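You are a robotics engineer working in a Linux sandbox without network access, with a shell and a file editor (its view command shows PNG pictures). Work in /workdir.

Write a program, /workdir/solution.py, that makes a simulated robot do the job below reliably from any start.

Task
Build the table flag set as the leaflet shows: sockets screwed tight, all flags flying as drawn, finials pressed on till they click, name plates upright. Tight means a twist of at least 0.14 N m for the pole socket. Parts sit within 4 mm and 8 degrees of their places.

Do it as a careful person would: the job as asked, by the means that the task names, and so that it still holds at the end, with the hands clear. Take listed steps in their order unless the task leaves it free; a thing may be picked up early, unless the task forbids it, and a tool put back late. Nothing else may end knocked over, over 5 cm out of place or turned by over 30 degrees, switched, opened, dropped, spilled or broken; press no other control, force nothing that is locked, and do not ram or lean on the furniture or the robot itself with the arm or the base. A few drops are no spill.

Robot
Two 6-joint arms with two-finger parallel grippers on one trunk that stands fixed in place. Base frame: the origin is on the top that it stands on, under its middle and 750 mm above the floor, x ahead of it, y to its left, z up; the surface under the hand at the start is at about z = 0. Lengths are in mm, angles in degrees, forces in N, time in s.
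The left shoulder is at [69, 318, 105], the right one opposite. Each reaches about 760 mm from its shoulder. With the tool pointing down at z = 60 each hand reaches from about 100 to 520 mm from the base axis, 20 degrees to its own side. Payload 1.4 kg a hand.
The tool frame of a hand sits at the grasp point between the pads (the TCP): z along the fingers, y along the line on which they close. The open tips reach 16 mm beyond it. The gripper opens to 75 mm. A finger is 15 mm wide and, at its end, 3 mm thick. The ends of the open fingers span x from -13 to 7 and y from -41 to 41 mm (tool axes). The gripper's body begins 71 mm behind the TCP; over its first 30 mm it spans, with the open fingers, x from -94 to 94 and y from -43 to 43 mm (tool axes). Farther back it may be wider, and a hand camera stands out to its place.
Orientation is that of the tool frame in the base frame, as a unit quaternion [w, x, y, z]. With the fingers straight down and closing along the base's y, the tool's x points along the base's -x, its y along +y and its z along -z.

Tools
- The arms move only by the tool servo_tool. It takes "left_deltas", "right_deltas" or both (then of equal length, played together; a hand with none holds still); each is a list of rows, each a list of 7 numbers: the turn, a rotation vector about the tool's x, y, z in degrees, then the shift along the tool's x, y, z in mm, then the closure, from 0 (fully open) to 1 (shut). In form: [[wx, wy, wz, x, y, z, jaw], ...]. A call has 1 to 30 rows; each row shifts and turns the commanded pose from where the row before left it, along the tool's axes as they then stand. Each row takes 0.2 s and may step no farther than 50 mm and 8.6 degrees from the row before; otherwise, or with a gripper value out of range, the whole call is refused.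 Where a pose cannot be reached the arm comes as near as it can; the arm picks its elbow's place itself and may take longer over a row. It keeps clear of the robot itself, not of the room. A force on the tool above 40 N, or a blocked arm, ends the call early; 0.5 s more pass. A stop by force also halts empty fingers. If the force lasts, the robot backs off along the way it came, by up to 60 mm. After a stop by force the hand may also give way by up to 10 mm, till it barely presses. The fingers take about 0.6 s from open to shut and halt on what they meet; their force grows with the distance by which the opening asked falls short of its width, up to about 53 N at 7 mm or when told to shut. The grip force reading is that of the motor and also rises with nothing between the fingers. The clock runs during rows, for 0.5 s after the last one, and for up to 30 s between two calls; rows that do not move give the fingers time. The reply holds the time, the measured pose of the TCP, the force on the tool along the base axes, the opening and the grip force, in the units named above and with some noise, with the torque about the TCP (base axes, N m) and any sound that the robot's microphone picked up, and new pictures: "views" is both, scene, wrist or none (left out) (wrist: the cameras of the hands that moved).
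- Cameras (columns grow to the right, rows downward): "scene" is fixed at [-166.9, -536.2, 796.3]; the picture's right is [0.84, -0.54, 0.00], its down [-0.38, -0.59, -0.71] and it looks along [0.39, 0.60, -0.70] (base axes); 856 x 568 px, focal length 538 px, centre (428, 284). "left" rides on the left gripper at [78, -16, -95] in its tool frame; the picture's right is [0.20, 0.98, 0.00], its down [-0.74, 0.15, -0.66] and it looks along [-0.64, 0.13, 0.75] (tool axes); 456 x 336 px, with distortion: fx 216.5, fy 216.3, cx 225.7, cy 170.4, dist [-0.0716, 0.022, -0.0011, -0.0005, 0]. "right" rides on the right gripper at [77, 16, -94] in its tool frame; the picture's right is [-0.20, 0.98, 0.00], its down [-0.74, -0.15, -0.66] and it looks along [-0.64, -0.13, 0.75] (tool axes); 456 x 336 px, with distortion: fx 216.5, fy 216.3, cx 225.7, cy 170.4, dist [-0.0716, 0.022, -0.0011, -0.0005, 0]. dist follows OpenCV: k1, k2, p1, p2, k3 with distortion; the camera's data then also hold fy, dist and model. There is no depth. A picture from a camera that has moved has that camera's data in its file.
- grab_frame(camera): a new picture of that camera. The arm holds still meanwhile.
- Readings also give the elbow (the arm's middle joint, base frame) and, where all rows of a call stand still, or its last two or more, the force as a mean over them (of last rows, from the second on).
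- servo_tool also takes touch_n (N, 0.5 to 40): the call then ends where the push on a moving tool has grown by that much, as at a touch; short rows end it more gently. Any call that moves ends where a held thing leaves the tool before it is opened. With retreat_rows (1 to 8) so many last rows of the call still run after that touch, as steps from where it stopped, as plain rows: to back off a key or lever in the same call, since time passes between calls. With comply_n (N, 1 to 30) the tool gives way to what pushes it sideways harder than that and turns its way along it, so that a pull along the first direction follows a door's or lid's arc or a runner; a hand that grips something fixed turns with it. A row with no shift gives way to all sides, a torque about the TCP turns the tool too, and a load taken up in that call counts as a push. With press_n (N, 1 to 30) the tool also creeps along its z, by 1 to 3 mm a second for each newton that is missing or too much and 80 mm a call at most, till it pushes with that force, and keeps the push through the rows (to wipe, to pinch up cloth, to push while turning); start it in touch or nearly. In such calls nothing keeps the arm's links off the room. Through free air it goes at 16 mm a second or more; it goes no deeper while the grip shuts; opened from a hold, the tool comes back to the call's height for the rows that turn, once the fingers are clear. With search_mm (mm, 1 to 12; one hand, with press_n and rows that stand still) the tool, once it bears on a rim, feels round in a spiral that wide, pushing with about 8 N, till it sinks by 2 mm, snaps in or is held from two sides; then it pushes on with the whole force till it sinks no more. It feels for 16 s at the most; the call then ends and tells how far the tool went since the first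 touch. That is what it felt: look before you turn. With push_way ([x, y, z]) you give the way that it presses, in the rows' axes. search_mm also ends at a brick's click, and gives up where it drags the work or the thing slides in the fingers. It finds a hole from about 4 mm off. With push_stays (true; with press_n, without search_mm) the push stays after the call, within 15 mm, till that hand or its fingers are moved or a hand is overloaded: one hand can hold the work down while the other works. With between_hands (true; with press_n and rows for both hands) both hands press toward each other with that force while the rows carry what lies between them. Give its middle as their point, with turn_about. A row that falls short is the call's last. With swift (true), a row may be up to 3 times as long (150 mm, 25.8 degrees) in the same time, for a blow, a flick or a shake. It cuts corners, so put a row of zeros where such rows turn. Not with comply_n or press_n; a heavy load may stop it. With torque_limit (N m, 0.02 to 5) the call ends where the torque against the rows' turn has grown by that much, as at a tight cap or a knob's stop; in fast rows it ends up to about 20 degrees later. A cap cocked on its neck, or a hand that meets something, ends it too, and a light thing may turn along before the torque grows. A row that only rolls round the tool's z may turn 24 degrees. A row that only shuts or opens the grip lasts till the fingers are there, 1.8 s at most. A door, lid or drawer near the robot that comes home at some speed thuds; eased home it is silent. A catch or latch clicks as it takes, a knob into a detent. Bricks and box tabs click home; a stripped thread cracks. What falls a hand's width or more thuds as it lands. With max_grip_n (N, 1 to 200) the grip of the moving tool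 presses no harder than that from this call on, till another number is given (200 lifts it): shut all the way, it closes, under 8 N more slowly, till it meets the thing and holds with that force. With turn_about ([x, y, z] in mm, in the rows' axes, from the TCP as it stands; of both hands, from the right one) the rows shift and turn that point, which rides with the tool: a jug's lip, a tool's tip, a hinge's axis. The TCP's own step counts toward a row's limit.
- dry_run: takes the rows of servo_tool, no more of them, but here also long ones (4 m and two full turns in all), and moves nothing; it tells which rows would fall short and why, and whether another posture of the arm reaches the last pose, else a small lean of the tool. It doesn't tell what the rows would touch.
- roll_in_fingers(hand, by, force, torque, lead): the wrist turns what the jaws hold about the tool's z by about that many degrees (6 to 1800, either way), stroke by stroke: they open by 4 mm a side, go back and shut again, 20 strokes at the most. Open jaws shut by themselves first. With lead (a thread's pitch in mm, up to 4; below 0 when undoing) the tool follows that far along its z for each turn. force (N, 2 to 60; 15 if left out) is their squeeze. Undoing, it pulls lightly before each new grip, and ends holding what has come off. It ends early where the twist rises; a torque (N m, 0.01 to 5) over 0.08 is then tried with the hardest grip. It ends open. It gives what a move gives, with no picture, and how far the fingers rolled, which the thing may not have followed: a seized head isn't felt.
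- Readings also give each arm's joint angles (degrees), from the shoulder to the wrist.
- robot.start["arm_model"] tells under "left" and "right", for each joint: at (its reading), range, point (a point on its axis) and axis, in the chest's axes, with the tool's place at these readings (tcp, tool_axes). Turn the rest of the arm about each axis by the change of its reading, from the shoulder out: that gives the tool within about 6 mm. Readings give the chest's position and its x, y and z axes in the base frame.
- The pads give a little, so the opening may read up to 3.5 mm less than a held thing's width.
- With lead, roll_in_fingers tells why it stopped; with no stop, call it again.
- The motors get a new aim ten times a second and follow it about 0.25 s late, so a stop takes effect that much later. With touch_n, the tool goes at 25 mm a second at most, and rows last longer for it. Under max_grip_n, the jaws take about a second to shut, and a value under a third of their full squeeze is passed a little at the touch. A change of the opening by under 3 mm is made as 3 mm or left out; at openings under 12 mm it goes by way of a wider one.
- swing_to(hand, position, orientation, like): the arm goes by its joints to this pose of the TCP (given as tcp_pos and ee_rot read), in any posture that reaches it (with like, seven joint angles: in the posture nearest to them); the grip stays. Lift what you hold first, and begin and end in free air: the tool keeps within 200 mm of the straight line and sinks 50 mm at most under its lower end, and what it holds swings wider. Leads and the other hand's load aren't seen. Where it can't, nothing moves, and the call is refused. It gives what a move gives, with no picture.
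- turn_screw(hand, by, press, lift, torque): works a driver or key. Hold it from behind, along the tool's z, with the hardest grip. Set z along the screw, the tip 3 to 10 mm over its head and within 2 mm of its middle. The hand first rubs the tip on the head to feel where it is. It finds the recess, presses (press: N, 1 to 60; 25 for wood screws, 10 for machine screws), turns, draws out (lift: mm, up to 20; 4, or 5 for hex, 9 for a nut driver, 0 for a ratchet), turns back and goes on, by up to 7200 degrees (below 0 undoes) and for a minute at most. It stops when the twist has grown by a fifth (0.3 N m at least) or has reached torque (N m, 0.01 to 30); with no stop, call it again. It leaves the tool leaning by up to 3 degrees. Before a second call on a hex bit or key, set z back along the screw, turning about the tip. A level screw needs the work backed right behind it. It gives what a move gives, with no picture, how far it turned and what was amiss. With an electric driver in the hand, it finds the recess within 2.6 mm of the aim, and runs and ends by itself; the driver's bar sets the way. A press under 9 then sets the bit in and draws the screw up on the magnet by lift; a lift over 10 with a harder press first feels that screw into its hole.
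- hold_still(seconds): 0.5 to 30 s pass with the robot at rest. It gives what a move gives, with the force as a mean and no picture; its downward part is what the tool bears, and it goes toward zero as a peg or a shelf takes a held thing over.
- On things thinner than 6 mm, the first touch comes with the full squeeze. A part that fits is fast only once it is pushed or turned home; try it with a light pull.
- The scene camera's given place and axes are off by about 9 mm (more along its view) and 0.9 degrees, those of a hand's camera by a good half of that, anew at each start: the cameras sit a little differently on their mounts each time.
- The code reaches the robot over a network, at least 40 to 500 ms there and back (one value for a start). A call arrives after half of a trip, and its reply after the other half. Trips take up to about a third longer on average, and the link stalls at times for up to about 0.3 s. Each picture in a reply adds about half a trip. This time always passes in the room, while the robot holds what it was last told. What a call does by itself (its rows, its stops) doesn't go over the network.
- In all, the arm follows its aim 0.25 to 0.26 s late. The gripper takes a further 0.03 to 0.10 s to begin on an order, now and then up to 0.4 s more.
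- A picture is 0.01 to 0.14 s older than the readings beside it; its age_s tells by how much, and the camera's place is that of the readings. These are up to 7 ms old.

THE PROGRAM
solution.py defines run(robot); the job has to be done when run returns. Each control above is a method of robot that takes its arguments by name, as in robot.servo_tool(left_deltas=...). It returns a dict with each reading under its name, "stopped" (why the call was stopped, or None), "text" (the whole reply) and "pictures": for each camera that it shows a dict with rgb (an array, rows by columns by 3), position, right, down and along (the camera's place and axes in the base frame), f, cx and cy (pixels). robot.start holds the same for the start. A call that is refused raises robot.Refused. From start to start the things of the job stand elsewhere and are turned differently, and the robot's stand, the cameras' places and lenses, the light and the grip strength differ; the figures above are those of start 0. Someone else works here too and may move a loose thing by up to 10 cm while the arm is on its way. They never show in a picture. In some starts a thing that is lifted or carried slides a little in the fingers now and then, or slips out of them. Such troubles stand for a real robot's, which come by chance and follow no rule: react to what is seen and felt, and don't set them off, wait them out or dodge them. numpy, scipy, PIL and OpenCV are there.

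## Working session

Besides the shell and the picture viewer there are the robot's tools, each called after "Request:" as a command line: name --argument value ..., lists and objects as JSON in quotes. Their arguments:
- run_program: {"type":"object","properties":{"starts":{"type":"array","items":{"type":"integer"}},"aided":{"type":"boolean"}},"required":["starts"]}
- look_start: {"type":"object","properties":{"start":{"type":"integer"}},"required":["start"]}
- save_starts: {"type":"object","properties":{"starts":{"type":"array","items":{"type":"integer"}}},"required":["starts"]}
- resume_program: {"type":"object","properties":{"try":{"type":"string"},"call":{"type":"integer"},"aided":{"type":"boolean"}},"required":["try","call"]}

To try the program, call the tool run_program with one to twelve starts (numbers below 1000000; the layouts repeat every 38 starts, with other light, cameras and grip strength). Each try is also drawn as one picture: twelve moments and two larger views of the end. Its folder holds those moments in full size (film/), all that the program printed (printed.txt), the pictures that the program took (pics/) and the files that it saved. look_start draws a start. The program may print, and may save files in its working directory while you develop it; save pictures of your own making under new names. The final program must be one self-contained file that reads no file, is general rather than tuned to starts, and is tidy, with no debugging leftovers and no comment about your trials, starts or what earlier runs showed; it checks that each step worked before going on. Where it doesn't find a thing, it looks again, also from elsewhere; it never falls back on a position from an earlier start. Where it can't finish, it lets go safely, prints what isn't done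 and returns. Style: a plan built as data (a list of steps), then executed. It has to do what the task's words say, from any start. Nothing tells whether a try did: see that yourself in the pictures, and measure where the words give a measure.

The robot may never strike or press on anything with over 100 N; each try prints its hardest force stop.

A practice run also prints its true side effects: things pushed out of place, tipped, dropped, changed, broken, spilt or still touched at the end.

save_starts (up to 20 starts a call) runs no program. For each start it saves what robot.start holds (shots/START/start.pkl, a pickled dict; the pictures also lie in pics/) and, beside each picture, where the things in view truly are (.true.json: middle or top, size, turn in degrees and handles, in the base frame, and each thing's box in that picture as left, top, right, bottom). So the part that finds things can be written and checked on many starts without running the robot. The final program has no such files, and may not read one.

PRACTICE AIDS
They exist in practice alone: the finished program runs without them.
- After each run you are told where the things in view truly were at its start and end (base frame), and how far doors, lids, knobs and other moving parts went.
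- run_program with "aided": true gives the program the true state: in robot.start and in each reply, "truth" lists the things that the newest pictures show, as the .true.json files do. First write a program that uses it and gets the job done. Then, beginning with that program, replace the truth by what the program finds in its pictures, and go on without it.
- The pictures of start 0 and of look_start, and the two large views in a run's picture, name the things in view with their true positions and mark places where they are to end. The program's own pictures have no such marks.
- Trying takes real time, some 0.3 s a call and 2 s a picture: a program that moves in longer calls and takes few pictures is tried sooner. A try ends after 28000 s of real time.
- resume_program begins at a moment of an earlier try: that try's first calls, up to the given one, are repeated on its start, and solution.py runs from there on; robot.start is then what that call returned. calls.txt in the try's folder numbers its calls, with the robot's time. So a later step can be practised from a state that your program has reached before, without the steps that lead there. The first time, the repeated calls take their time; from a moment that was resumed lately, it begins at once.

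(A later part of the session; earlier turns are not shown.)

Request:
run_program --starts '[40,41,42,43,44,45]' --aided true

```text
start 40: the program ran to its end; ended at 4349 s after 1518 calls; force stops 0; side effects: none; picture: runs/033_start40/film.png
truly, at the start (base frame, mm): flag set base middle [268.0, -5.0, 17.0], turned -62.0 degrees; flag pole middle [288.0, 365.0, 87.0], turned -90.0 degrees; chinese table flag middle [435.0, -152.0, 8.0], turned -105.0 degrees; flag pole middle [348.0, 365.0, 87.0], turned -90.0 degrees; office flag middle [249.0, -225.0, 9.0], turned -36.0 degrees; flag pole middle [408.0, 365.0, 87.0], turned -90.0 degrees; german table flag middle [425.0, -286.0, 12.0], turned -154.0 degrees; china name plate middle [348.0, -385.0, 25.0], turned 0.0 degrees; germany name plate middle [348.0, -350.0, 25.0], turned 0.0 degrees; pole socket middle [344.0, 188.0, 19.0], turned -97.0 degrees; finial middle [376.0, 245.0, 16.0], turned -135.0 degrees; pole socket middle [324.0, 294.0, 22.0], turned 115.0 degrees; finial middle [255.0, 336.0, 16.0], turned 79.0 degrees; pole socket middle [239.0, 419.0, 14.0], turned 102.0 degrees; finial middle [264.0, 219.0, 16.0], turned 27.0 degrees; pole board middle [348.0, 295.0, 18.0], turned -90.0 degrees
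truly, at the end (base frame, mm): flag set base middle [268.0, -5.0, 17.0], turned -62.0 degrees; flag pole middle [288.0, 365.0, 87.0], turned -90.0 degrees; chinese table flag middle [435.0, -152.0, 8.0], turned -105.0 degrees; flag pole middle [348.0, 365.0, 87.0], turned -90.0 degrees; office flag middle [249.0, -225.0, 9.0], turned -36.0 degrees; flag pole middle [408.0, 365.0, 87.0], turned -90.0 degrees; german table flag middle [425.0, -286.0, 12.0], turned -154.0 degrees; china name plate middle [348.0, -385.0, 25.0], turned 0.0 degrees; germany name plate middle [348.0, -350.0, 25.0], turned 0.0 degrees; pole socket middle [220.0, 65.0, 41.0], turned 89.0 degrees; finial middle [376.0, 245.0, 16.0], turned -135.0 degrees; pole socket middle [301.0, -43.0, 41.0], turned -135.0 degrees; finial middle [255.0, 336.0, 16.0], turned 79.0 degrees; pole socket middle [255.0, 53.0, 41.0], turned -121.0 degrees; finial middle [264.0, 219.0, 16.0], turned 27.0 degrees; flag board middle [348.0, -295.0, 21.0], turned -90.0 degrees
urned 195 stop False w 16.6 [-0.05, 0.02, 0.1] [-1.1  -5.55  0.58]
    turned 196 stop False w 16.6 [0.02, 0.05, 0.08] [-3.08 -8.23  0.64]
    base seen 0.55 0.72 [ 0.4  -0.86  0.03] [0.01 0.   0.01]
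    turned 195 stop False w 16.9 [0.0, 0.03, 0.06] [-3.3  -5.57  0.64]
TROUBLE at call 1408 []
screw the Germany socket tight: the socket doesn't screw onto its stud
== ck 1410 clock 4041 cpu 169 next 0 screw the Germany socket tight
## screw the Germany socket tight 5
    socket scores 0.14 0.41 (known 0.14 0.41), 2.9 mm from where it was, lean 4
    socket scores 0.06 0.37 (known 0.06 0.37), 2.9 mm from where it was, lean 6
the socket is not where it was
    socket scores 0.26 0.43 (known 0.07 0.43), 18.1 mm from where it was, lean 105
    socket scores 0.06 0.38 (known 0.06 0.39), 9.1 mm from where it was, lean 171
the socket is not where it was
    socket scores 0.04 0.14 (known 0.04 0.14), 3.0 mm from where it was, lean 79
    socket scores 0.04 0.16 (known 0.04 0.16), 0.5 mm from where it was, lean 85
the socket is not where it was
no camera gets to see the place
no camera gets to see the place
TROUBLE at call 1457 []
screw the Germany socket tight: the socket doesn't show clearly
== ck 1457 clock 4181 cpu 174 next 0 screw the China socket tight
## screw the China socket tight 5
    socket scores 0.17 0.40 (known 0.30 0.40), 12.0 mm from where it was, lean 98
    socket scores 0.24 0.38 (known 0.24 0.38), 1.8 mm from where it was, lean 33
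the socket is not where it was
    socket scores 0.06 0.39 (known 0.05 0.27), 24.8 mm from where it was, lean 98
    socket scores 0.06 0.38 (known 0.05 0.27), 31.1 mm from where it was, lean 6
the socket is not where it was
    socket scores 0.07 0.42 (known 0.06 0.36), 6.1 mm from where it was, lean 97
    socket scores 0.19 0.39 (known 0.06 0.34), 10.0 mm from where it was, lean 109
the socket is not where it was
TROUBLE at call 1517 []
screw the China socket tight: the socket doesn't show clearly
## end
not done: screw the China socket tight; screw the Germany socket tight; screw the office socket tight; stand the China pole in its socket; stand the office pole in its socket; stand the Germany pole in its socket; fly the Germany flag; fly the office flag; fly the China flag; press on the China finial; press on the office finial; press on the Germany finial; stand the China plate in its slot; stand the Germany plate in its slot; check that all flags still fly as drawn
MB 238
end clock 4348.5 cpu 183 calls 1518
.
.
.

start 41: the program ran to its end; ended at 3917 s after 1381 calls; force stops 0; side effects: none; picture: runs/033_start41/film.png
truly, at the start (base frame, mm): flag set base middle [250.0, -97.0, 17.0], turned -167.0 degrees; flag pole middle [241.0, 265.0, 87.0], turned -90.0 degrees; chinese table flag middle [358.0, -352.0, 37.0], turned -90.0 degrees; flag pole middle [298.0, 265.0, 87.0], turned -90.0 degrees; office flag middle [386.0, -248.0, 8.0], turned -88.0 degrees; flag pole middle [358.0, 265.0, 87.0], turned -90.0 degrees; german table flag middle [266.0, -392.0, 12.0], turned 170.0 degrees; china name plate middle [298.0, -485.0, 25.0], turned 0.0 degrees; germany name plate middle [298.0, -450.0, 25.0], turned 0.0 degrees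; finial middle [413.0, 222.0, 8.0], turned -87.0 degrees; pole socket middle [243.0, 110.0, 20.0], turned -162.0 degrees; pole socket middle [391.0, 137.0, 20.0], turned -155.0 degrees; finial middle [246.0, 300.0, 16.0], turned 123.0 degrees; yellow plug middle [453.0, -275.0, 12.0], turned 89.0 degrees; blue plug middle [487.0, -305.0, 11.0], turned 2.0 degrees; grey plug middle [521.0, -285.0, 11.0], turned 2.0 degrees
truly, at the end (base frame, mm): flag set base middle [250.0, -98.0, 17.0], turned -167.0 degrees; chinese table flag middle [358.0, -352.0, 37.0], turned -90.0 degrees; flag pole middle [107.0, -53.0, 116.0], turned 28.0 degrees; german table flag middle [266.0, -392.0, 12.0], turned 170.0 degrees; china name plate middle [298.0, -485.0, 25.0], turned 0.0 degrees; germany name plate middle [298.0, -450.0, 25.0], turned 0.0 degrees; finial middle [414.0, 222.0, 8.0], turned -84.0 degrees; finial middle [187.0, 283.0, 8.0], turned 46.0 degrees; pole socket middle [385.0, -84.0, 41.0], turned -129.0 degrees; yellow t-shirt middle [434.0, 454.0, 50.0], its own corners (two of the hem, then the upper outer ends) [[476.0, 549.0, 6.0], [458.0, 520.0, 6.0], [395.0, 551.0, 34.0], [408.0, 549.0, 8.0]], the middle of its top edge [412.0, 395.0, 84.0], 12% lying open; flag board middle [298.0, -395.0, 21.0], turned -90.0 degrees; shirt basket middle [428.0, 450.0, 30.0], turned -90.0 degrees; yellow lead middle [453.0, -485.0, 7.0]; blue lead middle [487.0, -515.0, 7.0]; grey lead middle [521.0, -495.0, 7.0]; lead tray middle [538.0, -505.0, 5.0], turned -90.0 degrees
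77 []
find the base: not every base is to be seen
== ck 1177 clock 3354 cpu 137 next 0 stand the Germany pole in its socket
## stand the Germany pole in its socket 4
    pole scores 0.28 0.28 (known 0.28 0.28), 2.6 mm from where it was, lean 5
    pole scores 0.32 0.32 (known 0.32 0.32), 2.7 mm from where it was, lean 4
    move: left cost 0.5 w 7.7 grasp at [ 1.41 -0.81 62.47] tilt 40 goal [ 180.13 -128.13   36.81] lean 0
    confirmed 0.31 0.31 [-0.59  0.04 -0.12  0.01  0.35  0.08]
      line up 0.5 [ 0.07 -1.06  0.05] [ 0.01 -0.19 -0.04  0.04 -0.19 -0.02]
    pick miss [-0.19  0.17 -0.56  0.17  0.04 -0.07]
TROUBLE at call 1193 []
stand the Germany pole in its socket: the fingers missed the pole (24.1)
    base scores 0.06 0.31 (known 0.06 0.31), 2.2 mm from where it was, lean 1
    base scores 0.06 0.35 (known 0.06 0.35), 2.3 mm from where it was, lean 1
the base is not where it was
TROUBLE at call 1251 []
find the base: not every base is to be seen
== ck 1251 clock 3563 cpu 142 next 0 stand the Germany pole in its socket
## stand the Germany pole in its socket 5
    pole scores 0.27 0.27 (known 0.27 0.27), 3.0 mm from where it was, lean 5
    pole scores 0.33 0.33 (known 0.33 0.33), 3.2 mm from where it was, lean 6
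    move: left cost 0.5 w 7.7 grasp at [ 1.41 -0.81 62.47] tilt 40 goal [ 180.13 -128.13   36.81] lean 0
    confirmed 0.30 0.30 [ 1.11 -0.79  0.8  -0.12 -0.75  0.46]
      line up 0.7 [ 0.17 -0.28 -1.11] [-0.05 -0.2   0.08  0.07 -0.12  0.02]
    pick miss [-0.07  0.02 -1.26 -0.11  0.17  0.02]
TROUBLE at call 1266 []
stand the Germany pole in its socket: the fingers missed the pole (24.1)
    base scores 0.06 0.31 (known 0.06 0.31), 1.1 mm from where it was, lean 1
    base scores 0.05 0.28 (known 0.05 0.28), 0.7 mm from where it was, lean 1
the base is not where it was
TROUBLE at call 1322 []
find the base: not every base is to be seen
## end
    base scores 0.05 0.24 (known 0.05 0.24), 1.3 mm from where it was, lean 1
    base scores 0.04 0.20 (known 0.04 0.20), 0.4 mm from where it was, lean 1
the base is not where it was
TROUBLE at call 1380 []
find the base: not every base is to be seen
not done: stand the Germany pole in its socket; fly the Germany flag; fly the office flag; fly the China flag; press on the China finial; press on the office finial; press on the Germany finial; stand the China plate in its slot; stand the Germany plate in its slot; check that all flags still fly as drawn
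MB 235
end clock 3917.2 cpu 154 calls 1381
.
.
.

start 42: the program ran to its end; ended at 1083 s after 400 calls; force stops 0; side effects: none; picture: runs/033_start42/film.png
truly, at the start (base frame, mm): flag set base middle [318.0, -200.0, 17.0], turned -90.0 degrees; flag pole middle [288.0, 165.0, 87.0], turned -90.0 degrees; chinese table flag middle [457.0, -472.0, 13.0], turned 93.0 degrees; flag pole middle [348.0, 165.0, 87.0], turned -90.0 degrees; office flag middle [277.0, -469.0, 12.0], turned 129.0 degrees; flag pole middle [408.0, 165.0, 87.0], turned -90.0 degrees; german table flag middle [346.0, -450.0, 37.0], turned -91.0 degrees; china name plate middle [343.0, -582.0, 25.0], turned -1.0 degrees; germany name plate middle [343.0, -548.0, 25.0], turned -1.0 degrees; pole socket middle [341.0, 95.0, 20.0], turned -99.0 degrees; finial middle [466.0, 23.0, 8.0], turned -20.0 degrees; pole socket middle [382.0, 0.0, 22.0], turned 132.0 degrees; finial middle [409.0, 131.0, 16.0], turned 74.0 degrees; pole socket middle [238.0, 66.0, 16.0], turned -152.0 degrees; finial middle [445.0, 70.0, 16.0], turned 130.0 degrees; yellow t-shirt middle [484.0, 354.0, 50.0], its own corners (two of the hem, then the upper outer ends) [[526.0, 449.0, 6.0], [508.0, 420.0, 6.0], [445.0, 451.0, 34.0], [458.0, 449.0, 8.0]], the middle of its top edge [462.0, 296.0, 84.0], 12% lying open
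truly, at the end (base frame, mm): flag set base middle [318.0, -200.0, 17.0], turned -90.0 degrees; flag pole middle [288.0, 165.0, 87.0], turned -90.0 degrees; chinese table flag middle [457.0, -472.0, 13.0], turned 93.0 degrees; flag pole middle [348.0, 165.0, 87.0], turned -90.0 degrees; office flag middle [277.0, -469.0, 12.0], turned 129.0 degrees; flag pole middle [408.0, 165.0, 87.0], turned -90.0 degrees; german table flag middle [346.0, -450.0, 37.0], turned -91.0 degrees; china name plate middle [343.0, -582.0, 25.0], turned -1.0 degrees; germany name plate middle [343.0, -548.0, 25.0], turned -1.0 degrees; pole socket middle [336.0, -65.0, 45.0], turned 165.0 degrees; finial middle [466.0, 23.0, 8.0], turned -20.0 degrees; pole socket middle [336.0, -170.0, 41.0], turned -174.0 degrees; finial middle [409.0, 131.0, 16.0], turned 74.0 degrees; pole socket middle [336.0, -275.0, 41.0], turned -82.0 degrees; finial middle [445.0, 70.0, 16.0], turned 130.0 degrees; flag board middle [345.0, -493.0, 21.0], turned -91.0 degrees
3 [ 1.43  0.71 -0.37] [ 0.09 -0.02 -0.01]
    in seat? socket 1.8200581519403123 [ 0.21 -0.18  1.73]
    in seat? socket 1.8200581519403123 [ 0.21 -0.18  1.73]
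    stroke right 27 0.0
    base seen 0.42 0.65 [-1.01  0.06  0.36] [-0.04  0.    0.07]
TROUBLE at call 357 []
screw the China socket tight: the socket doesn't screw onto its stud
== ck 359 clock 981 cpu 45 next 0 screw the China socket tight
## screw the China socket tight 3
    socket scores 0.52 0.89 (known 0.52 0.89), 3.4 mm from where it was, lean 0
    base seen 0.52 0.69 [ 0.3  -0.3  -0.03] [-0.12 -0.06  0.16]
    in seat? socket 3.2156270753506604 [ 1.11 -0.43  3.11]
    in seat? socket 3.2156270753506604 [ 1.11 -0.43  3.11]
    stroke right 27 0.0
    base seen 0.43 0.60 [-1.87 -0.24 -0.91] [ 0.15  0.03 -0.05]
TROUBLE at call 368 []
screw the China socket tight: the socket doesn't screw onto its stud
== ck 370 clock 1003 cpu 46 next 0 screw the China socket tight
## screw the China socket tight 4
    socket scores 0.52 0.76 (known 0.52 0.76), 2.5 mm from where it was, lean 0
    base seen 0.30 0.69 [ 1.77  1.08 -0.31] [ 0.05  0.09 -0.17]
    in seat? socket 2.4067486119945727 [ 1.19 -0.34  2.34]
    in seat? socket 2.4067486119945727 [ 1.19 -0.34  2.34]
    stroke right 27 0.0
    base seen 0.42 0.65 [-0.02 -0.84  1.4 ] [-0.12 -0.02  0.12]
TROUBLE at call 381 []
screw the China socket tight: the socket doesn't screw onto its stud
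== ck 383 clock 1038 cpu 46 next 0 screw the China socket tight
## screw the China socket tight 5
    socket scores 0.09 0.85 (known 0.09 0.85), 3.1 mm from where it was, lean 0
    socket scores 0.38 0.79 (known 0.38 0.79), 1.6 mm from where it was, lean 0
    base seen 0.48 0.80 [ 0.14 -0.   -0.36] [ 0.05 -0.21 -0.16]
    in seat? socket 1.9253033518069955 [ 0.49 -0.28  1.86]
    in seat? socket 1.9253033518069955 [ 0.49 -0.28  1.86]
    stroke right 27 0.0
    base seen 0.42 0.62 [-1.45  0.51 -0.56] [0.02 0.14 0.25]
TROUBLE at call 396 []
screw the China socket tight: the socket doesn't screw onto its stud
## end
not done: screw the China socket tight; stand the China pole in its socket; stand the office pole in its socket; stand the Germany pole in its socket; fly the Germany flag; fly the office flag; fly the China flag; press on the China finial; press on the office finial; press on the Germany finial; stand the China plate in its slot; stand the Germany plate in its slot; check that all flags still fly as drawn
MB 223
end clock 1083.0 cpu 47 calls 400
.
.
.

start 43: the program ran to its end; ended at 2652 s after 1225 calls; force stops 0; side effects: none; picture: runs/033_start43/film.png
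truly, at the start (base frame, mm): flag set base middle [269.0, 95.0, 17.0], turned 176.0 degrees; flag pole middle [288.0, 365.0, 87.0], turned -90.0 degrees; chinese table flag middle [438.0, -270.0, 12.0], turned 88.0 degrees; flag pole middle [348.0, 365.0, 87.0], turned -90.0 degrees; office flag middle [303.0, -262.0, 37.0], turned -106.0 degrees; flag pole middle [408.0, 365.0, 87.0], turned -90.0 degrees; german table flag middle [209.0, -170.0, 6.0], turned -154.0 degrees; china name plate middle [340.0, -385.0, 25.0], turned -1.0 degrees; germany name plate middle [341.0, -350.0, 25.0], turned -1.0 degrees; pole socket middle [263.0, 251.0, 20.0], turned 29.0 degrees; finial middle [280.0, 332.0, 16.0], turned -44.0 degrees; pole socket middle [236.0, 384.0, 15.0], turned 138.0 degrees; finial middle [313.0, 249.0, 16.0], turned 50.0 degrees; pole socket middle [326.0, 292.0, 22.0], turned -90.0 degrees; finial middle [465.0, 337.0, 8.0], turned -13.0 degrees; pole board middle [348.0, 295.0, 18.0], turned -90.0 degrees
truly, at the end (base frame, mm): flag set base middle [269.0, 94.0, 17.0], turned 176.0 degrees; flag pole middle [288.0, 365.0, 87.0], turned -90.0 degrees; chinese table flag middle [438.0, -270.0, 12.0], turned 88.0 degrees; flag pole middle [348.0, 365.0, 87.0], turned -90.0 degrees; office flag middle [303.0, -262.0, 37.0], turned -106.0 degrees; flag pole middle [408.0, 365.0, 87.0], turned -90.0 degrees; german table flag middle [209.0, -170.0, 6.0], turned -154.0 degrees; china name plate middle [340.0, -385.0, 25.0], turned -1.0 degrees; germany name plate middle [341.0, -350.0, 25.0], turned -1.0 degrees; pole socket middle [298.0, 74.0, 41.0], turned 28.0 degrees; finial middle [280.0, 332.0, 16.0], turned -44.0 degrees; pole socket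 middle [193.0, 82.0, 41.0], turned 123.0 degrees; finial middle [313.0, 249.0, 16.0], turned 49.0 degrees; pole socket middle [403.0, 67.0, 41.0], turned -161.0 degrees; finial middle [465.0, 337.0, 8.0], turned -13.0 degrees; flag board middle [342.0, -295.0, 21.0], turned -91.0 degrees
2 [-0.19, -0.12, 0.04] [-0.03  0.46 -2.9 ]
    turned 23 stop True w 16.0 [-0.02, -0.13, 0.0] [-2.57 -2.29 -2.05]
    base seen 0.36 0.85 [ 0.46  0.62 -0.06] [-0.02 -0.01  0.13]
    turned 24 stop True w 16.0 [-0.04, -0.01, -0.05] [-1.82 -0.76 -2.01]
    turned 23 stop True w 16.0 [-0.09, -0.05, -0.04] [-2.36 -2.17 -1.38]
    turned 23 stop True w 16.0 [-0.05, -0.07, -0.09] [-2.23 -1.72 -0.55]
    base seen 0.31 0.85 [ 0.49  0.31 -0.07] [-0.    0.02  0.04]
    turned 23 stop True w 16.0 [-0.09, -0.02, -0.09] [-1.61 -1.15 -2.77]
    turned 23 stop True w 16.0 [-0.02, 0.02, -0.02] [-1.46 -1.22 -1.04]
    turned 23 stop True w 16.0 [-0.12, -0.08, -0.11] [-1.73 -1.51 -1.22]
    base seen 0.34 0.87 [-0.17 -0.03 -0.02] [ 0.02  0.01 -0.03]
    turned 24 stop True w 16.0 [-0.05, -0.08, 0.03] [-1.78 -1.18 -1.92]
    turned 23 stop True w 16.0 [-0.07, -0.02, -0.03] [-1.48 -1.11 -2.02]
    turned 24 stop True w 16.0 [-0.08, -0.08, -0.03] [-1.48 -0.59 -1.48]
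    base seen 0.33 0.84 [-0.11 -0.61 -0.01] [ 0.01 -0.04 -0.07]
    turned 24 stop True w 16.0 [-0.04, -0.13, -0.01] [-2.02 -2.1  -2.05]
    turned 23 stop True w 16.0 [-0.08, 0.01, -0.03] [-1.86 -1.75 -1.47]
    turned 23 stop True w 16.0 [-0.04, -0.05, -0.06] [-1.65 -1.48 -1.76]
    base seen 0.30 0.84 [-0.11  0.01  0.06] [-0.    0.05 -0.04]
    turned 23 stop True w 16.0 [-0.02, -0.08, -0.02] [-1.9  -2.03 -1.88]
    turned 23 stop True w 16.0 [-0.01, -0.09, 0.0] [-2.11 -2.04 -1.12]
    turned 23 stop True w 16.0 [-0.08, -0.08, -0.01] [-2.05 -2.1  -2.4 ]
    base seen 0.33 0.87 [ 0.62  0.99 -0.35] [-0.07 -0.    0.16]
    turned 23 stop True w 16.0 [-0.05, -0.1, -0.01] [-1.64 -1.07 -2.43]
    turned 24 stop True w 16.0 [-0.07, -0.04, -0.02] [-1.2  -0.54 -1.08]
    turned 23 stop True w 16.0 [-0.01, 0.01, -0.08] [-1.51 -0.98 -1.36]
    base seen 0.36 0.89 [-0.63 -0.83  0.74] [ 0.01 -0.17 -0.07]
    turned 23 stop True w 16.0 [-0.05, -0.01, -0.01] [-1.83 -1.48 -1.44]
TROUBLE at call 1220 []
screw the China socket tight: the socket doesn't screw onto its stud
## end
not done: screw the China socket tight; stand the China pole in its socket; stand the office pole in its socket; stand the Germany pole in its socket; fly the Germany flag; fly the office flag; fly the China flag; press on the China finial; press on the office finial; press on the Germany finial; stand the China plate in its slot; stand the Germany plate in its slot; check that all flags still fly as drawn
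MB 246
end clock 2652.2 cpu 80 calls 1225
.
.
.

start 44: the program ran to its end; ended at 6417 s after 3194 calls; force stops 0; side effects: none; picture: runs/033_start44/film.png
truly, at the start (base frame, mm): flag set base middle [285.0, 109.0, 17.0], turned -2.0 degrees; flag pole middle [288.0, 365.0, 87.0], turned -90.0 degrees; chinese table flag middle [431.0, -426.0, 9.0], turned 94.0 degrees; flag pole middle [348.0, 365.0, 87.0], turned -90.0 degrees; office flag middle [286.0, -239.0, 37.0], turned -82.0 degrees; flag pole middle [408.0, 365.0, 87.0], turned -90.0 degrees; german table flag middle [347.0, -287.0, 37.0], turned 63.0 degrees; china name plate middle [334.0, -388.0, 25.0], turned -7.0 degrees; germany name plate middle [339.0, -353.0, 25.0], turned -7.0 degrees; pole socket middle [230.0, 354.0, 12.0], turned -154.0 degrees; finial middle [280.0, 191.0, 17.0], turned -25.0 degrees; pole socket middle [193.0, 285.0, 12.0], turned 24.0 degrees; finial middle [369.0, 214.0, 16.0], turned 86.0 degrees; pole socket middle [468.0, 298.0, 14.0], turned 49.0 degrees; finial middle [320.0, 270.0, 16.0], turned -18.0 degrees; pole board middle [348.0, 295.0, 18.0], turned -90.0 degrees
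truly, at the end (base frame, mm): flag set base middle [280.0, 109.0, 17.0], turned 0.0 degrees; flag pole middle [288.0, 365.0, 87.0], turned -90.0 degrees; chinese table flag middle [431.0, -426.0, 9.0], turned 94.0 degrees; flag pole middle [348.0, 365.0, 87.0], turned -90.0 degrees; office flag middle [285.0, -240.0, 37.0], turned -82.0 degrees; flag pole middle [408.0, 365.0, 87.0], turned -90.0 degrees; china name plate middle [334.0, -388.0, 25.0], turned -7.0 degrees; germany name plate middle [339.0, -353.0, 25.0], turned -7.0 degrees; pole socket middle [145.0, 127.0, 41.0], turned -138.0 degrees; finial middle [281.0, 193.0, 16.0], turned 36.0 degrees; pole socket middle [250.0, 127.0, 41.0], turned -107.0 degrees; finial middle [289.0, 234.0, 16.0], turned 150.0 degrees; pole socket middle [355.0, 126.0, 41.0], turned -173.0 degrees; finial middle [320.0, 270.0, 16.0], turned -18.0 degrees; flag board middle [346.0, -299.0, 21.0], turned -97.0 degrees; pole board middle [348.0, 295.0, 18.0], turned -90.0 degrees
4, 0.0, 0.01] [ 0.49  1.7  -1.25]
    turned 19 stop True w 16.1 [-0.2, -0.03, -0.03] [ 0.68  1.78 -0.66]
    base seen 0.53 0.86 [-0.   -0.07 -0.05] [-0.   -0.03 -0.02]
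    turned 18 stop True w 16.1 [-0.17, -0.03, -0.01] [ 0.85  1.69 -1.22]
    turned 18 stop True w 16.1 [-0.01, 0.03, -0.01] [0.54 1.61 0.12]
    turned 18 stop True w 16.1 [-0.15, 0.05, 0.0] [0.68 1.71 0.13]
    base seen 0.52 0.84 [ 0.17 -0.06 -0.06] [0.01 0.03 0.12]
    turned 18 stop True w 16.1 [-0.03, 0.04, -0.02] [ 0.64  1.4  -1.06]
    turned 18 stop True w 16.1 [-0.14, 0.0, -0.03] [ 0.65  1.59 -1.39]
    turned 18 stop True w 16.1 [-0.11, 0.0, -0.05] [ 0.3   1.45 -0.26]
    base seen 0.53 0.85 [-0.15 -0.52  0.15] [-0.05 -0.05  0.01]
    turned 18 stop True w 16.1 [-0.07, 0.01, -0.02] [ 0.77  1.84 -0.92]
    turned 18 stop True w 16.1 [-0.05, 0.03, -0.02] [ 0.66  1.75 -0.22]
    turned 18 stop True w 16.1 [-0.03, 0.03, -0.02] [ 0.5   1.8  -0.67]
    base seen 0.51 0.84 [ 0.05 -0.11  0.06] [-0.    0.02  0.04]
    turned 18 stop True w 16.1 [-0.1, -0.03, -0.03] [ 0.7   2.01 -1.53]
    turned 18 stop True w 16.1 [-0.13, 0.0, -0.02] [0.74 1.9  0.13]
    turned 20 stop True w 16.1 [-0.49, 0.04, 0.09] [ 0.71  1.6  -1.15]
    base seen 0.52 0.86 [ 0.09 -0.2  -0.02] [0.03 0.05 0.14]
    turned 18 stop True w 16.1 [-0.04, -0.01, 0.0] [ 0.31  1.47 -0.62]
    turned 18 stop True w 16.1 [-0.24, 0.0, -0.04] [ 0.55  1.81 -1.37]
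    turned 20 stop True w 16.3 [-0.43, -0.01, 0.08] [ 0.4   1.62 -0.27]
    base seen 0.53 0.86 [ 0.01  0.09 -0.15] [ 0.02 -0.06 -0.12]
    turned 18 stop True w 16.1 [0.0, 0.02, -0.04] [ 0.58  1.55 -0.34]
    turned 18 stop True w 16.1 [-0.19, 0.01, 0.01] [ 0.35  1.55 -1.35]
    turned 18 stop True w 16.1 [-0.14, 0.01, -0.01] [ 0.5   1.4  -1.11]
    base seen 0.51 0.85 [ 0.28 -0.16  0.05] [0.02 0.   0.08]
    turned 18 stop True w 16.1 [-0.21, -0.03, 0.0] [ 0.28  1.77 -0.75]
TROUBLE at call 3189 ['stops so far: 1']
screw the China socket tight: the socket doesn't screw onto its stud
## end
not done: screw the China socket tight; screw the office socket tight; stand the China pole in its socket; stand the office pole in its socket; stand the Germany pole in its socket; fly the Germany flag; fly the office flag; fly the China flag; press on the China finial; press on the office finial; press on the Germany finial; stand the China plate in its slot; stand the Germany plate in its slot; check that all flags still fly as drawn
MB 283
end clock 6416.8 cpu 147 calls 3194
.
.
.

start 45: the program ran to its end; ended at 2078 s after 697 calls; force stops 0; side effects: flag office is still touched; picture: runs/033_start45/film.png
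truly, at the start (base frame, mm): flag set base middle [281.0, -149.0, 17.0], turned 178.0 degrees; flag pole middle [288.0, 165.0, 87.0], turned -90.0 degrees; chinese table flag middle [446.0, -571.0, 8.0], turned 90.0 degrees; flag pole middle [348.0, 165.0, 87.0], turned -90.0 degrees; office flag middle [92.0, -460.0, 4.0], turned 45.0 degrees; flag pole middle [408.0, 165.0, 87.0], turned -90.0 degrees; german table flag middle [320.0, -466.0, 37.0], turned 66.0 degrees; china name plate middle [315.0, -578.0, 25.0], turned -15.0 degrees; germany name plate middle [323.0, -544.0, 25.0], turned -15.0 degrees; pole socket middle [243.0, -8.0, 17.0], turned -166.0 degrees; finial middle [441.0, 198.0, 17.0], turned -19.0 degrees; pole socket middle [348.0, 25.0, 27.0], turned -90.0 degrees; finial middle [228.0, 166.0, 8.0], turned -61.0 degrees; pole socket middle [441.0, -43.0, 12.0], turned -84.0 degrees; finial middle [202.0, 60.0, 8.0], turned -1.0 degrees; yellow t-shirt middle [484.0, 354.0, 50.0], its own corners (two of the hem, then the upper outer ends) [[526.0, 449.0, 6.0], [508.0, 420.0, 6.0], [445.0, 451.0, 34.0], [458.0, 449.0, 8.0]], the middle of its top edge [462.0, 296.0, 84.0], 12% lying open
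truly, at the end (base frame, mm): flag set base middle [281.0, -150.0, 17.0], turned 178.0 degrees; flag pole middle [415.0, -172.0, 115.0], turned 102.0 degrees; chinese table flag middle [449.0, -570.0, 8.0], turned 92.0 degrees; flag pole middle [384.0, -303.0, 7.0], turned 125.0 degrees; office flag middle [264.0, -450.0, 360.0], turned -25.0 degrees; flag pole middle [203.0, -166.0, 115.0], turned 87.0 degrees; german table flag middle [160.0, -165.0, 146.0], turned 178.0 degrees; china name plate middle [314.0, -577.0, 25.0], turned -15.0 degrees; germany name plate middle [323.0, -543.0, 25.0], turned -15.0 degrees; pole socket middle [415.0, -172.0, 41.0], turned -129.0 degrees; finial middle [437.0, 197.0, 16.0], turned -80.0 degrees; pole socket middle [205.0, -165.0, 41.0], turned -97.0 degrees; pole socket middle [310.0, -169.0, 41.0], turned -39.0 degrees; finial middle [202.0, 60.0, 8.0], turned -1.0 degrees; flag board middle [337.0, -490.0, 21.0], turned -105.0 degrees; yellow t-shirt middle [484.0, 354.0, 50.0], its own corners (two of the hem, then the upper outer ends) [[526.0, 449.0, 6.0], [508.0, 420.0, 6.0], [445.0, 451.0, 34.0], [458.0, 449.0, 8.0]], the middle of its top edge [462.0, 296.0, 84.0], 12% lying open
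mm from where it was, lean 90
    move: right cost 23.2 w 60 grasp at [ 3.57 11.51 30.  ] tilt 90 goal [ 250.06 -293.13    7.87] lean 90
    confirmed 0.92 0.93 [-0.35  0.2   0.13 -0.09 -0.09 -0.06]
      line up 0.5 [-0.41  1.23  2.11] [-0.37 -0.03 -0.18 -0.11  0.11 -0.53]
    pick miss [ 1.28  3.01  1.12  0.65 -0.13  0.22]
    in hand: width 60.1 support 0.79 n 139 [ 0.01  0.07 -0.19  1.12 -0.33  0.58] [0.38 0.13 0.15 0.28 0.58 0.6 ]
    move: right cost 14.7 w 60 grasp at [ 4.39 12.52 30.21] tilt 89 goal [ 242.85 -281.67    7.87] lean 90
TROUBLE at call 690 []
fly the office flag: the right arm finds no free way
    in hand: width 60.1 support 0.77 n 139 [ 0.02 -0.02 -0.04 -0.   -0.06 -0.02] [0.29 0.13 0.29 0.51 0.58 0.43]
== ck 691 clock 2052 cpu 81 next 0 fly the office flag
## fly the office flag 3
    move: right cost 14.7 w 60 grasp at [ 4.4  12.57 30.19] tilt 89 goal [ 250.06 -293.13    7.87] lean 90
TROUBLE at call 691 []
fly the office flag: the right arm finds no free way
    in hand: width 60.1 support 0.79 n 138 [-0.18 -0.01  0.21  0.11  0.62  0.14] [0.29 0.13 0.3  0.52 0.65 0.42]
TROUBLE at call 692 []
put the part down: the right arm finds no free way
== ck 692 clock 2056 cpu 84 next 0 fly the office flag
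## fly the office flag 4
    move: right cost 14.7 w 60 grasp at [ 4.36 12.3  30.16] tilt 89 goal [ 250.06 -293.13    7.87] lean 90
TROUBLE at call 692 []
fly the office flag: the right arm finds no free way
    in hand: width 60.1 support 0.76 n 138 [ 0.06  0.02 -0.05 -0.13 -0.13 -0.23] [0.33 0.13 0.26 0.47 0.65 0.49]
== ck 693 clock 2061 cpu 86 next 0 fly the office flag
## fly the office flag 5
    move: right cost 14.7 w 60 grasp at [ 4.36 12.38 30.21] tilt 89 goal [ 250.06 -293.13    7.87] lean 90
TROUBLE at call 693 []
fly the office flag: the right arm finds no free way
    in hand: width 60.1 support 0.83 n 138 [ 0.03 -0.02 -0.    0.15 -0.12  0.21] [0.28 0.13 0.31 0.53 0.64 0.4 ]
TROUBLE at call 694 []
put the part down: the right arm finds no free way
## end
    in hand: width 60.1 support 0.78 n 139 [ 0.06  0.02 -0.08  0.02 -0.31 -0.07] [0.32 0.13 0.26 0.46 0.58 0.48]
TROUBLE at call 695 []
put the part down: the right arm finds no free way
not done: fly the office flag; fly the China flag; press on the China finial; press on the office finial; press on the Germany finial; stand the China plate in its slot; stand the Germany plate in its slot; check that all flags still fly as drawn
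MB 291
end clock 2077.7 cpu 93 calls 697
.
.
.
```

```bash
cd /workdir; sort -k2 -n v/mon.txt | tail -1; sort -k3 -n v/mon.txt | tail -1
cat > sm.py <<'EOF'
import sys,glob,re,os
for d in sorted(sum([glob.glob(f'/workdir/runs/{a}*') for a in sys.argv[1:]],[])):
    fn=d+'/out.txt' if os.path.exists(d+'/out.txt') else d+'/printed.txt'
    L=open(fn).read().split('\n'); out=[]; ck='0'
    for i,l in enumerate(L):
        if l.startswith('== ck'): w=l.split(); ck=f'{w[2]}@{w[4]}'
        elif l.startswith('## '): out.append(('\n  ' if out and out[-1].startswith(' !') else ' ')+f'[{ck} '+''.join(x[:3] for x in l[3:].split() if x not in('the','in','its','on'))+']')
        elif l.startswith('TROUBLE'): out.append(' !'+(l.split()[3] if 'call' in l else 'CRASH')+' '+L[i+1].split(': ',1)[-1][:70]+(' HEARD' if 'heard' in l else ''))
        elif 'has slid' in l or 'not where it was' in l and not out[-1].endswith('?'): out.append(' slid' if 'slid' in l else ' ?')
    print(os.path.basename(d),''.join(out)[:1500],'|',[l[:40] for l in L if l.startswith(('end clock','the flag set'))])
EOF
python sm.py 033
```

```text
02:40:50 1359 0.09
02:25:10 1277 4.02
033_start40  [0 loorou0] [62@132 finpar0] [67@174 scrChisoctig0] !128 the socket doesn't screw onto its stud
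  [129@366 scroffsoctig0] !255 the socket doesn't screw onto its stud
  [257@757 scrGersoctig0] !379 the socket doesn't screw onto its stud
  [381@1142 scrGersoctig1] ? !418 the socket doesn't show clearly
  [419@1241 scroffsoctig1] !501 the socket doesn't screw onto its stud
  [503@1535 scrChisoctig1] !510 the socket is not in its seat
  [510@1555 scrChisoctig2] !542 the socket doesn't screw onto its stud
  [543@1633 scroffsoctig2] !625 the socket doesn't screw onto its stud
  [627@1924 scrGersoctig2] ? !679 the socket is not in its seat
  [679@2055 scrGersoctig3] slid slid !813 the socket doesn't find its seat slid [823@2396 scroffsoctig3] ? !845 the socket is not in its seat
  [845@2456 scrChisoctig3] ? !969 not every socket is to be seen
  [969@2797 scrChisoctig4] ? !1084 the socket doesn't show clearly
  [1084@3099 scroffsoctig4] !1219 the socket doesn't find its seat
  [1220@3403 scroffsoctig5] !1307 the socket doesn't screw onto its stud
  [1309@3699 scrGersoctig4] !1408 the socket doesn't screw onto its stud
  [1410@4041 scrGersoctig5] ? !1457 the socket doesn't show clearly
  [1457@4181 scrChisoctig5] ? !1517 the socket doesn't show clearly
  [1457@4181 end] | ['end clock 4348.5 cpu 183 calls 1518']
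033_start41  [0 loorou0] [62@137 finpar0] [65@178 scrChisoctig0] !130 the socket doesn't screw onto its stud
  [132@358 scroffsoctig0] [213@620 scrGersoctig0] [323@936 scrChisoctig1] [380@1121 staChipolsoc0] [409@1185 staoffpolsoc0] !431 the base has moved ? !488 not every base is to be seen
  [488@1398 staoffpolsoc1] !491 the base has moved slid ? !550 not every base is to be seen
  [550@1586 staoffpolsoc2] slid !561 the pole sticks on its way down ? !615 not every base is to be seen
  [615@1769 staoffpolsoc3] !626 the pole sticks on its way down ? !685 not every base is to be seen
  [685@1962 staoffpolsoc4] !685 the left arm finds no free way slid ? !745 not every base is to be seen
  [745@2132 staoffpolsoc5] [758@2162 staGerpolsoc0] !774 the fingers missed the pole (24.1) ? !835 not every base is to be seen
  [835@2396 staGerpolsoc1] ? !895 not every pole is to be seen ? !952 not every base is to be seen
  [952@2726 staGerpolsoc2] ? !1006 not every pole is to be seen ? !1061 not every base is to be seen
  [1061@3023 staGerpolsoc3] ? !1120 not every pole is to be seen ? !1177 not every base is to be seen
  [1177@3354 staGerpolsoc4] !1193 the fingers missed the pole (24.1) ? !1251 not every base is to be seen
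  [1251@3563 staGerpolsoc5] !1266 the fingers missed the pole (24.1) ? !1322 not every base is to be seen
  [1251@3563 end] ? !1380 not every base is to be seen | ['end clock 3917.2 cpu 154 calls 1381']
033_start42  [0 loorou0] [62@130 finpar0] [62@130 scrChisoctig0] !79 the fingers missed the socket (31.5)
  [80@205 scroffsoctig0] !118 the socket doesn't screw onto its stud
  [120@314 scrGersoctig0] [221@603 scroffsoctig1] [307@847 scrChisoctig1] !344 the socket doesn't screw onto its stud
  [346@946 scrChisoctig2] !357 the socket doesn't screw onto its stud
  [359@981 scrChisoctig3] !368 the socket doesn't screw onto its stud
  [370@1003 scrChisoctig4] !381 the socket doesn't screw onto its stud
  [383@1038 scrChisoctig5] !396 the socket doesn't screw onto its stud
  [383@1038 end] | ['end clock 1083.0 cpu 47 calls 400']
033_start43  [0 loorou0] [62@128 finpar0] [81@217 scrChisoctig0] !144 the socket doesn't screw onto its stud
  [146@360 scroffsoctig0] slid !185 the fingers missed the socket (31.0)
  [186@462 scrGersoctig0] [291@750 scroffsoctig1] [388@1025 scrChisoctig1] !403 the socket doesn't screw onto its stud
  [405@1064 scrChisoctig2] !419 the socket doesn't screw onto its stud
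  [421@1101 scrChisoctig3] !435 the socket doesn't screw onto its stud
  [437@1140 scrChisoctig4] !755 the socket doesn't screw onto its stud
  [757@1779 scrChisoctig5] !1220 the socket doesn't screw onto its stud
  [757@1779 end] | ['end clock 2652.2 cpu 80 calls 1225']
033_start44  [0 loorou0] [62@133 finpar0] [62@133 scrChisoctig0] !69 the left arm finds no free way
  [69@184 scroffsoctig0] slid !343 the socket doesn't screw onto its stud
  [345@802 scrGersoctig0] !352 the left arm finds no free way
  [352@818 scrGersoctig1] !429 the socket doesn't screw onto its stud
  [431@1011 scroffsoctig1] !848 the socket doesn't screw onto its stud
  [850@1792 scrChisoctig1] !855 the left arm finds no free way
  [855@1804 scrChisoctig2] !859 the left arm finds no free way
  [859@1814 scroffsoctig2] !1323 the socket doesn't screw onto its stud
  [1325@2665 scrGersoctig2] !1337 the socket doesn't screw onto its stud
  [1339@2696 scrGersoctig3] !1348 the socket doesn't screw onto its stud
  [1350@2715 scroffsoctig3] !1814 the socket doesn't screw onto its stud
  [1816@3562 scrChisoctig3] !1821 the left arm finds no free way
  [1821@3572 scrChisoctig4] !2096 the socket doesn't screw onto its stud
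  [2098@4200 scroffsoctig4] !2563 the socket doesn't screw onto its stud
  [2565@5042 scrGersoctig4] [2654@5322 scroffsoctig5] ? !2758 the socket doesn't show clearly
  [2758@5608 scrChisoctig5] !3189 the socket doesn't screw onto its stud
  [2758@5608 end] | ['end clock 6416.8 cpu 147 calls 3194']
033_start45  [0 loorou0] [62@153 finpar0] [62@153 scrChisoctig0] !77 the fingers missed the socket (31.3)
  [78@229 scroffsoctig0] !93 the fingers missed the socket (31.3)
  [94@280 scrGersoctig0] [172@546 scroffsoctig1] !250 the socket doesn't screw onto its stud
  [252@757 scrChisoctig1] [367@1095 scroffsoctig2] [433@1320 staChipolsoc0] [468@1410 staoffpolsoc0] [499@1491 staGerpolsoc0] [535@1590 flyGerfla0] slid [571@1694 flyofffla0] !587 the fingers missed the office flag (22.0)
  [588@1744 flyChifla0] !603 the fingers missed the Chinese flag (72.2)
  [604@1787 flyChifla1] !617 the fingers missed the Chinese flag (72.2)
  [618@1826 flyofffla1] ? !676 the office flag is not in its seat
  [676@2009 flyofffla2] !690 the right arm finds no free way
  [691@2052 flyofffla3] !691 the right arm finds no free way !692 the right arm finds no free way
  [692@2056 flyofffla4] !692 the right arm finds no free way
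  [693@2061 flyofffla5] !693 the right arm finds no free way !694 the right arm finds no free way
  [693@2061 end] !695 the right arm finds no free way | ['end clock 2077.7 cpu 93 calls 697']
```

```bash
cd /workdir; cat > seg.sh <<'EOF'
#!/bin/bash
# seg.sh run ck [lines] : the log from a checkpoint on
f=/workdir/runs/$1/out.txt; [ -f $f ] || f=/workdir/runs/$1/printed.txt
awk -v c="$2" '$1=="==" && $3==c {on=1} on' $f | grep -v "line up" | cut -c1-${4:-150} | head -${3:-30} | sed 's/^ *//; s/  */ /g'
EOF
chmod +x seg.sh; ./seg.sh 033_start40 67 42; echo; ./seg.sh 033_start41 65 32
```

```text
== ck 67 clock 174 cpu 33 next 0 screw the China socket tight
## screw the China socket tight 0
the left arm finds no free way
socket scores 0.52 0.91 (known 0.52 0.91), 0.9 mm from where it was, lean 90
move: left cost 2.2 w 17.3 grasp at [-8.16 0. 39.52] tilt 45 goal [207.11 139.44 22.44] lean 1
confirmed 0.68 0.86 [ 0.23 -0.18 -0.01 -0.58 -0.39 -0.03]
pick miss [-1.15 0.69 -1.42 0.16 -0.01 -0.33]
in hand: width 16.6 support 0.91 n 129 [-0.51 0.05 0.24 1.83 -0.76 0.08] [0.11 0.11 0.57 0.47 0.22 0.93]
move: left cost 0.1 w 17.3 grasp at [-4.45 -0.14 40.63] tilt 46 goal [207.11 139.44 22.44] lean 1
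in hand: width 16.6 support 0.97 n 135 [ 0.34 -0.19 2.18 -0.3 0.35 0.02] [0.11 0.11 0.52 0.51 0.23 0.92]
base seen 0.43 0.52 [-1.75 1.99 1.53] [ 0.45 -0.37 0.06]
in hand: width 16.6 support 0.98 n 135 [-0. -0.01 0.03 -0.07 0.06 0. ] [0.1 0.11 0.52 0.49 0.22 0.92]
base seen 0.41 0.50 [-0.49 0.37 0.24] [0.09 0.1 0.02]
peck [0. 0.] above [-0.24 0.12 2.71] reached [-0.33 0.42 -8.71] [-0.33 0.42 -8.71] [ 1.5 -0.2 1.6]
pushed to [-1.06 2.65 22.73]
stroke left 27 0.0
base seen 0.41 0.53 [ 0.34 -0.01 -1.63] [-0.1 0.03 0.06]
turned 195 stop False w 16.6 [-0.02, 0.09, -0.02] [-2.19 -1.31 -1.28]
turned 195 stop False w 17.3 [-0.1, -0.1, 0.11] [-2.02 -1.34 -1.2 ]
turned 195 stop False w 17.6 [0.07, 0.02, 0.12] [-2.18 -0.18 -1.12]
base seen 0.39 0.50 [-0.79 0.46 0.14] [0. 0.05 0.01]
turned 195 stop False w 16.6 [-0.05, -0.07, 0.07] [-4.4 -0.01 -0.14]
turned 195 stop False w 16.6 [-0.05, 0.01, 0.07] [-1.74 -0.83 -0.79]
turned 195 stop False w 16.6 [0.05, 0.06, 0.05] [-6.47 -1.16 0.42]
base seen 0.46 0.55 [ 0.46 -0.19 -0.16] [-0. -0.01 0.04]
TROUBLE at call 128 []
screw the China socket tight: the socket doesn't screw onto its stud
== ck 129 clock 366 cpu 41 next 0 screw the office socket tight
## screw the office socket tight 0
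socket scores 0.89 0.92 (known 0.89 0.92), 1.0 mm from where it was, lean 113
move: right cost 13.2 w 17.3 grasp at [-11.83 0. 38.16] tilt 75 goal [350. 100. 6.9] lean 28
confirmed 0.68 0.87 [ 0.09 -0.24 -0.09 -0.22 -1.18 -0.5 ]
pick miss [ 2.54 1.38 1.23 0.53 -0.23 -0.19]
in hand: width 16.6 support 0.93 n 133 [ 0.74 0.01 0.32 -0.32 1.37 -0.18] [0.37 0.13 0.45 0.46 0.37 0.93]
move: right cost 8.6 w 17.3 grasp at [-11.14 0.01 35.71] tilt 73 goal [350. 100. 6.9] lean 28
in hand: width 16.6 support 0.98 n 134 [ 0.21 0.04 0.17 0.16 0.64 -0. ] [0.34 0.13 0.44 0.44 0.33 0.93]
set down miss [-0.41 -0.69 -0.33 -0.03 0.29 -0.22]
socket scores 0.72 0.97 (known 0.56 0.60), 7.2 mm from where it was, lean 0
socket scores 0.75 0.97 (known 0.53 0.56), 7.0 mm from where it was, lean 0
move: left cost 0.1 w 17.3 grasp at [ 2.91 -0. 32. ] tilt 0 goal [254.69 49.72 22.52] lean 0
confirmed 0.78 0.94 [ 0.01 0.02 0. 0.1 0. -0.31]
pick miss [-0.86 0.3 -0.38 0.08 0.09 -0.07]

== ck 65 clock 178 cpu 34 next 0 screw the China socket tight
## screw the China socket tight 0
socket scores 0.86 0.89 (known 0.86 0.89), 1.0 mm from where it was, lean 102
move: right cost 10.8 w 17.3 grasp at [-11.18 0. 35.67] tilt 68 goal [290. 40. 5.61] lean 22
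confirmed 0.69 0.88 [-0.22 -0.14 -0.13 -0.02 1.12 0.33]
pick miss [ 2.21 0.45 -0.23 -0.01 0.11 -0.1 ]
in hand: width 16.4 support 0.93 n 159 [ 0.32 0.25 0.74 0.34 1.47 -0.22] [0.21 0.13 0.31 0.43 0.26 0.89]
move: right cost 7.3 w 17.3 grasp at [-10.62 0.21 31.24] tilt 66 goal [290. 40. 5.61] lean 22
in hand: width 16.4 support 0.96 n 158 [ 0.12 -0.04 0.14 -0.56 0.26 0.22] [0.19 0.12 0.31 0.37 0.24 0.89]
set down miss [ 0.12 -0.82 0.56 0.07 0.08 -0.11]
socket scores 0.79 0.94 (known 0.72 0.94), 4.5 mm from where it was, lean 0
move: right cost 0.1 w 17.3 grasp at [ 3.67 -0. 35.57] tilt 8 goal [383.31 -72.94 23.18] lean 1
confirmed 0.86 0.95 [-0.32 -0.07 -0.03 -0.11 0.03 0.7 ]
pick miss [-0.39 -0.08 -0.42 0.02 0.05 0.05]
in hand: width 16.4 support 0.93 n 179 [-0.06 0.07 -0.47 -0.24 -0.31 -0.2 ] [0.23 0.08 0.24 0.18 0.26 0.87]
move: right cost 0.0 w 17.3 grasp at [ 3.99 0.11 33.12] tilt 7 goal [383.31 -72.94 23.18] lean 1
in hand: width 16.4 support 0.85 n 181 [-0.77 0.13 0.61 -0.12 -0.12 0.19] [0.23 0.08 0.24 0.2 0.27 0.88]
base seen 0.52 0.74 [ 0.21 -0.49 1.2 ] [-0.59 0.01 -0.11]
in hand: width 16.4 support 0.81 n 182 [ 0.02 0.05 0.02 0.23 -0.05 -0.02] [0.23 0.08 0.24 0.2 0.27 0.89]
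base seen 0.44 0.69 [0.13 0.32 0.09] [ 0.01 -0.03 0.02]
peck [0. 0.] above [0.25 0.34 2.55] reached [ 0.56 0.35 -5.04] [ 0.56 0.35 -5.04] [1.4 0.8 1. ]
pushed to [ 1.78 0.05 23.96]
stroke right 27 11.999999999999972
base seen 0.36 0.79 [-1. -0. -1.85] [0.14 0.16 0.05]
turned 195 stop False w 16.4 [-0.01, -0.11, 0.02] [-1.32 2.65 -0.01]
turned 195 stop False w 16.4 [0.0, -0.03, 0.11] [-0.76 0.75 -0.65]
TROUBLE at call 130 []
screw the China socket tight: the socket doesn't screw onto its stud
== ck 132 clock 358 cpu 42 next 0 screw the office socket tight
## screw the office socket tight 0
socket scores 0.84 0.91 (known 0.84 0.91), 2.0 mm from where it was, lean 101
move: right cost 5.3 w 17.3 grasp at [-10.35 0. 41.08] tilt 60 goal [281.05 -99.74 22.92] lean 0
```

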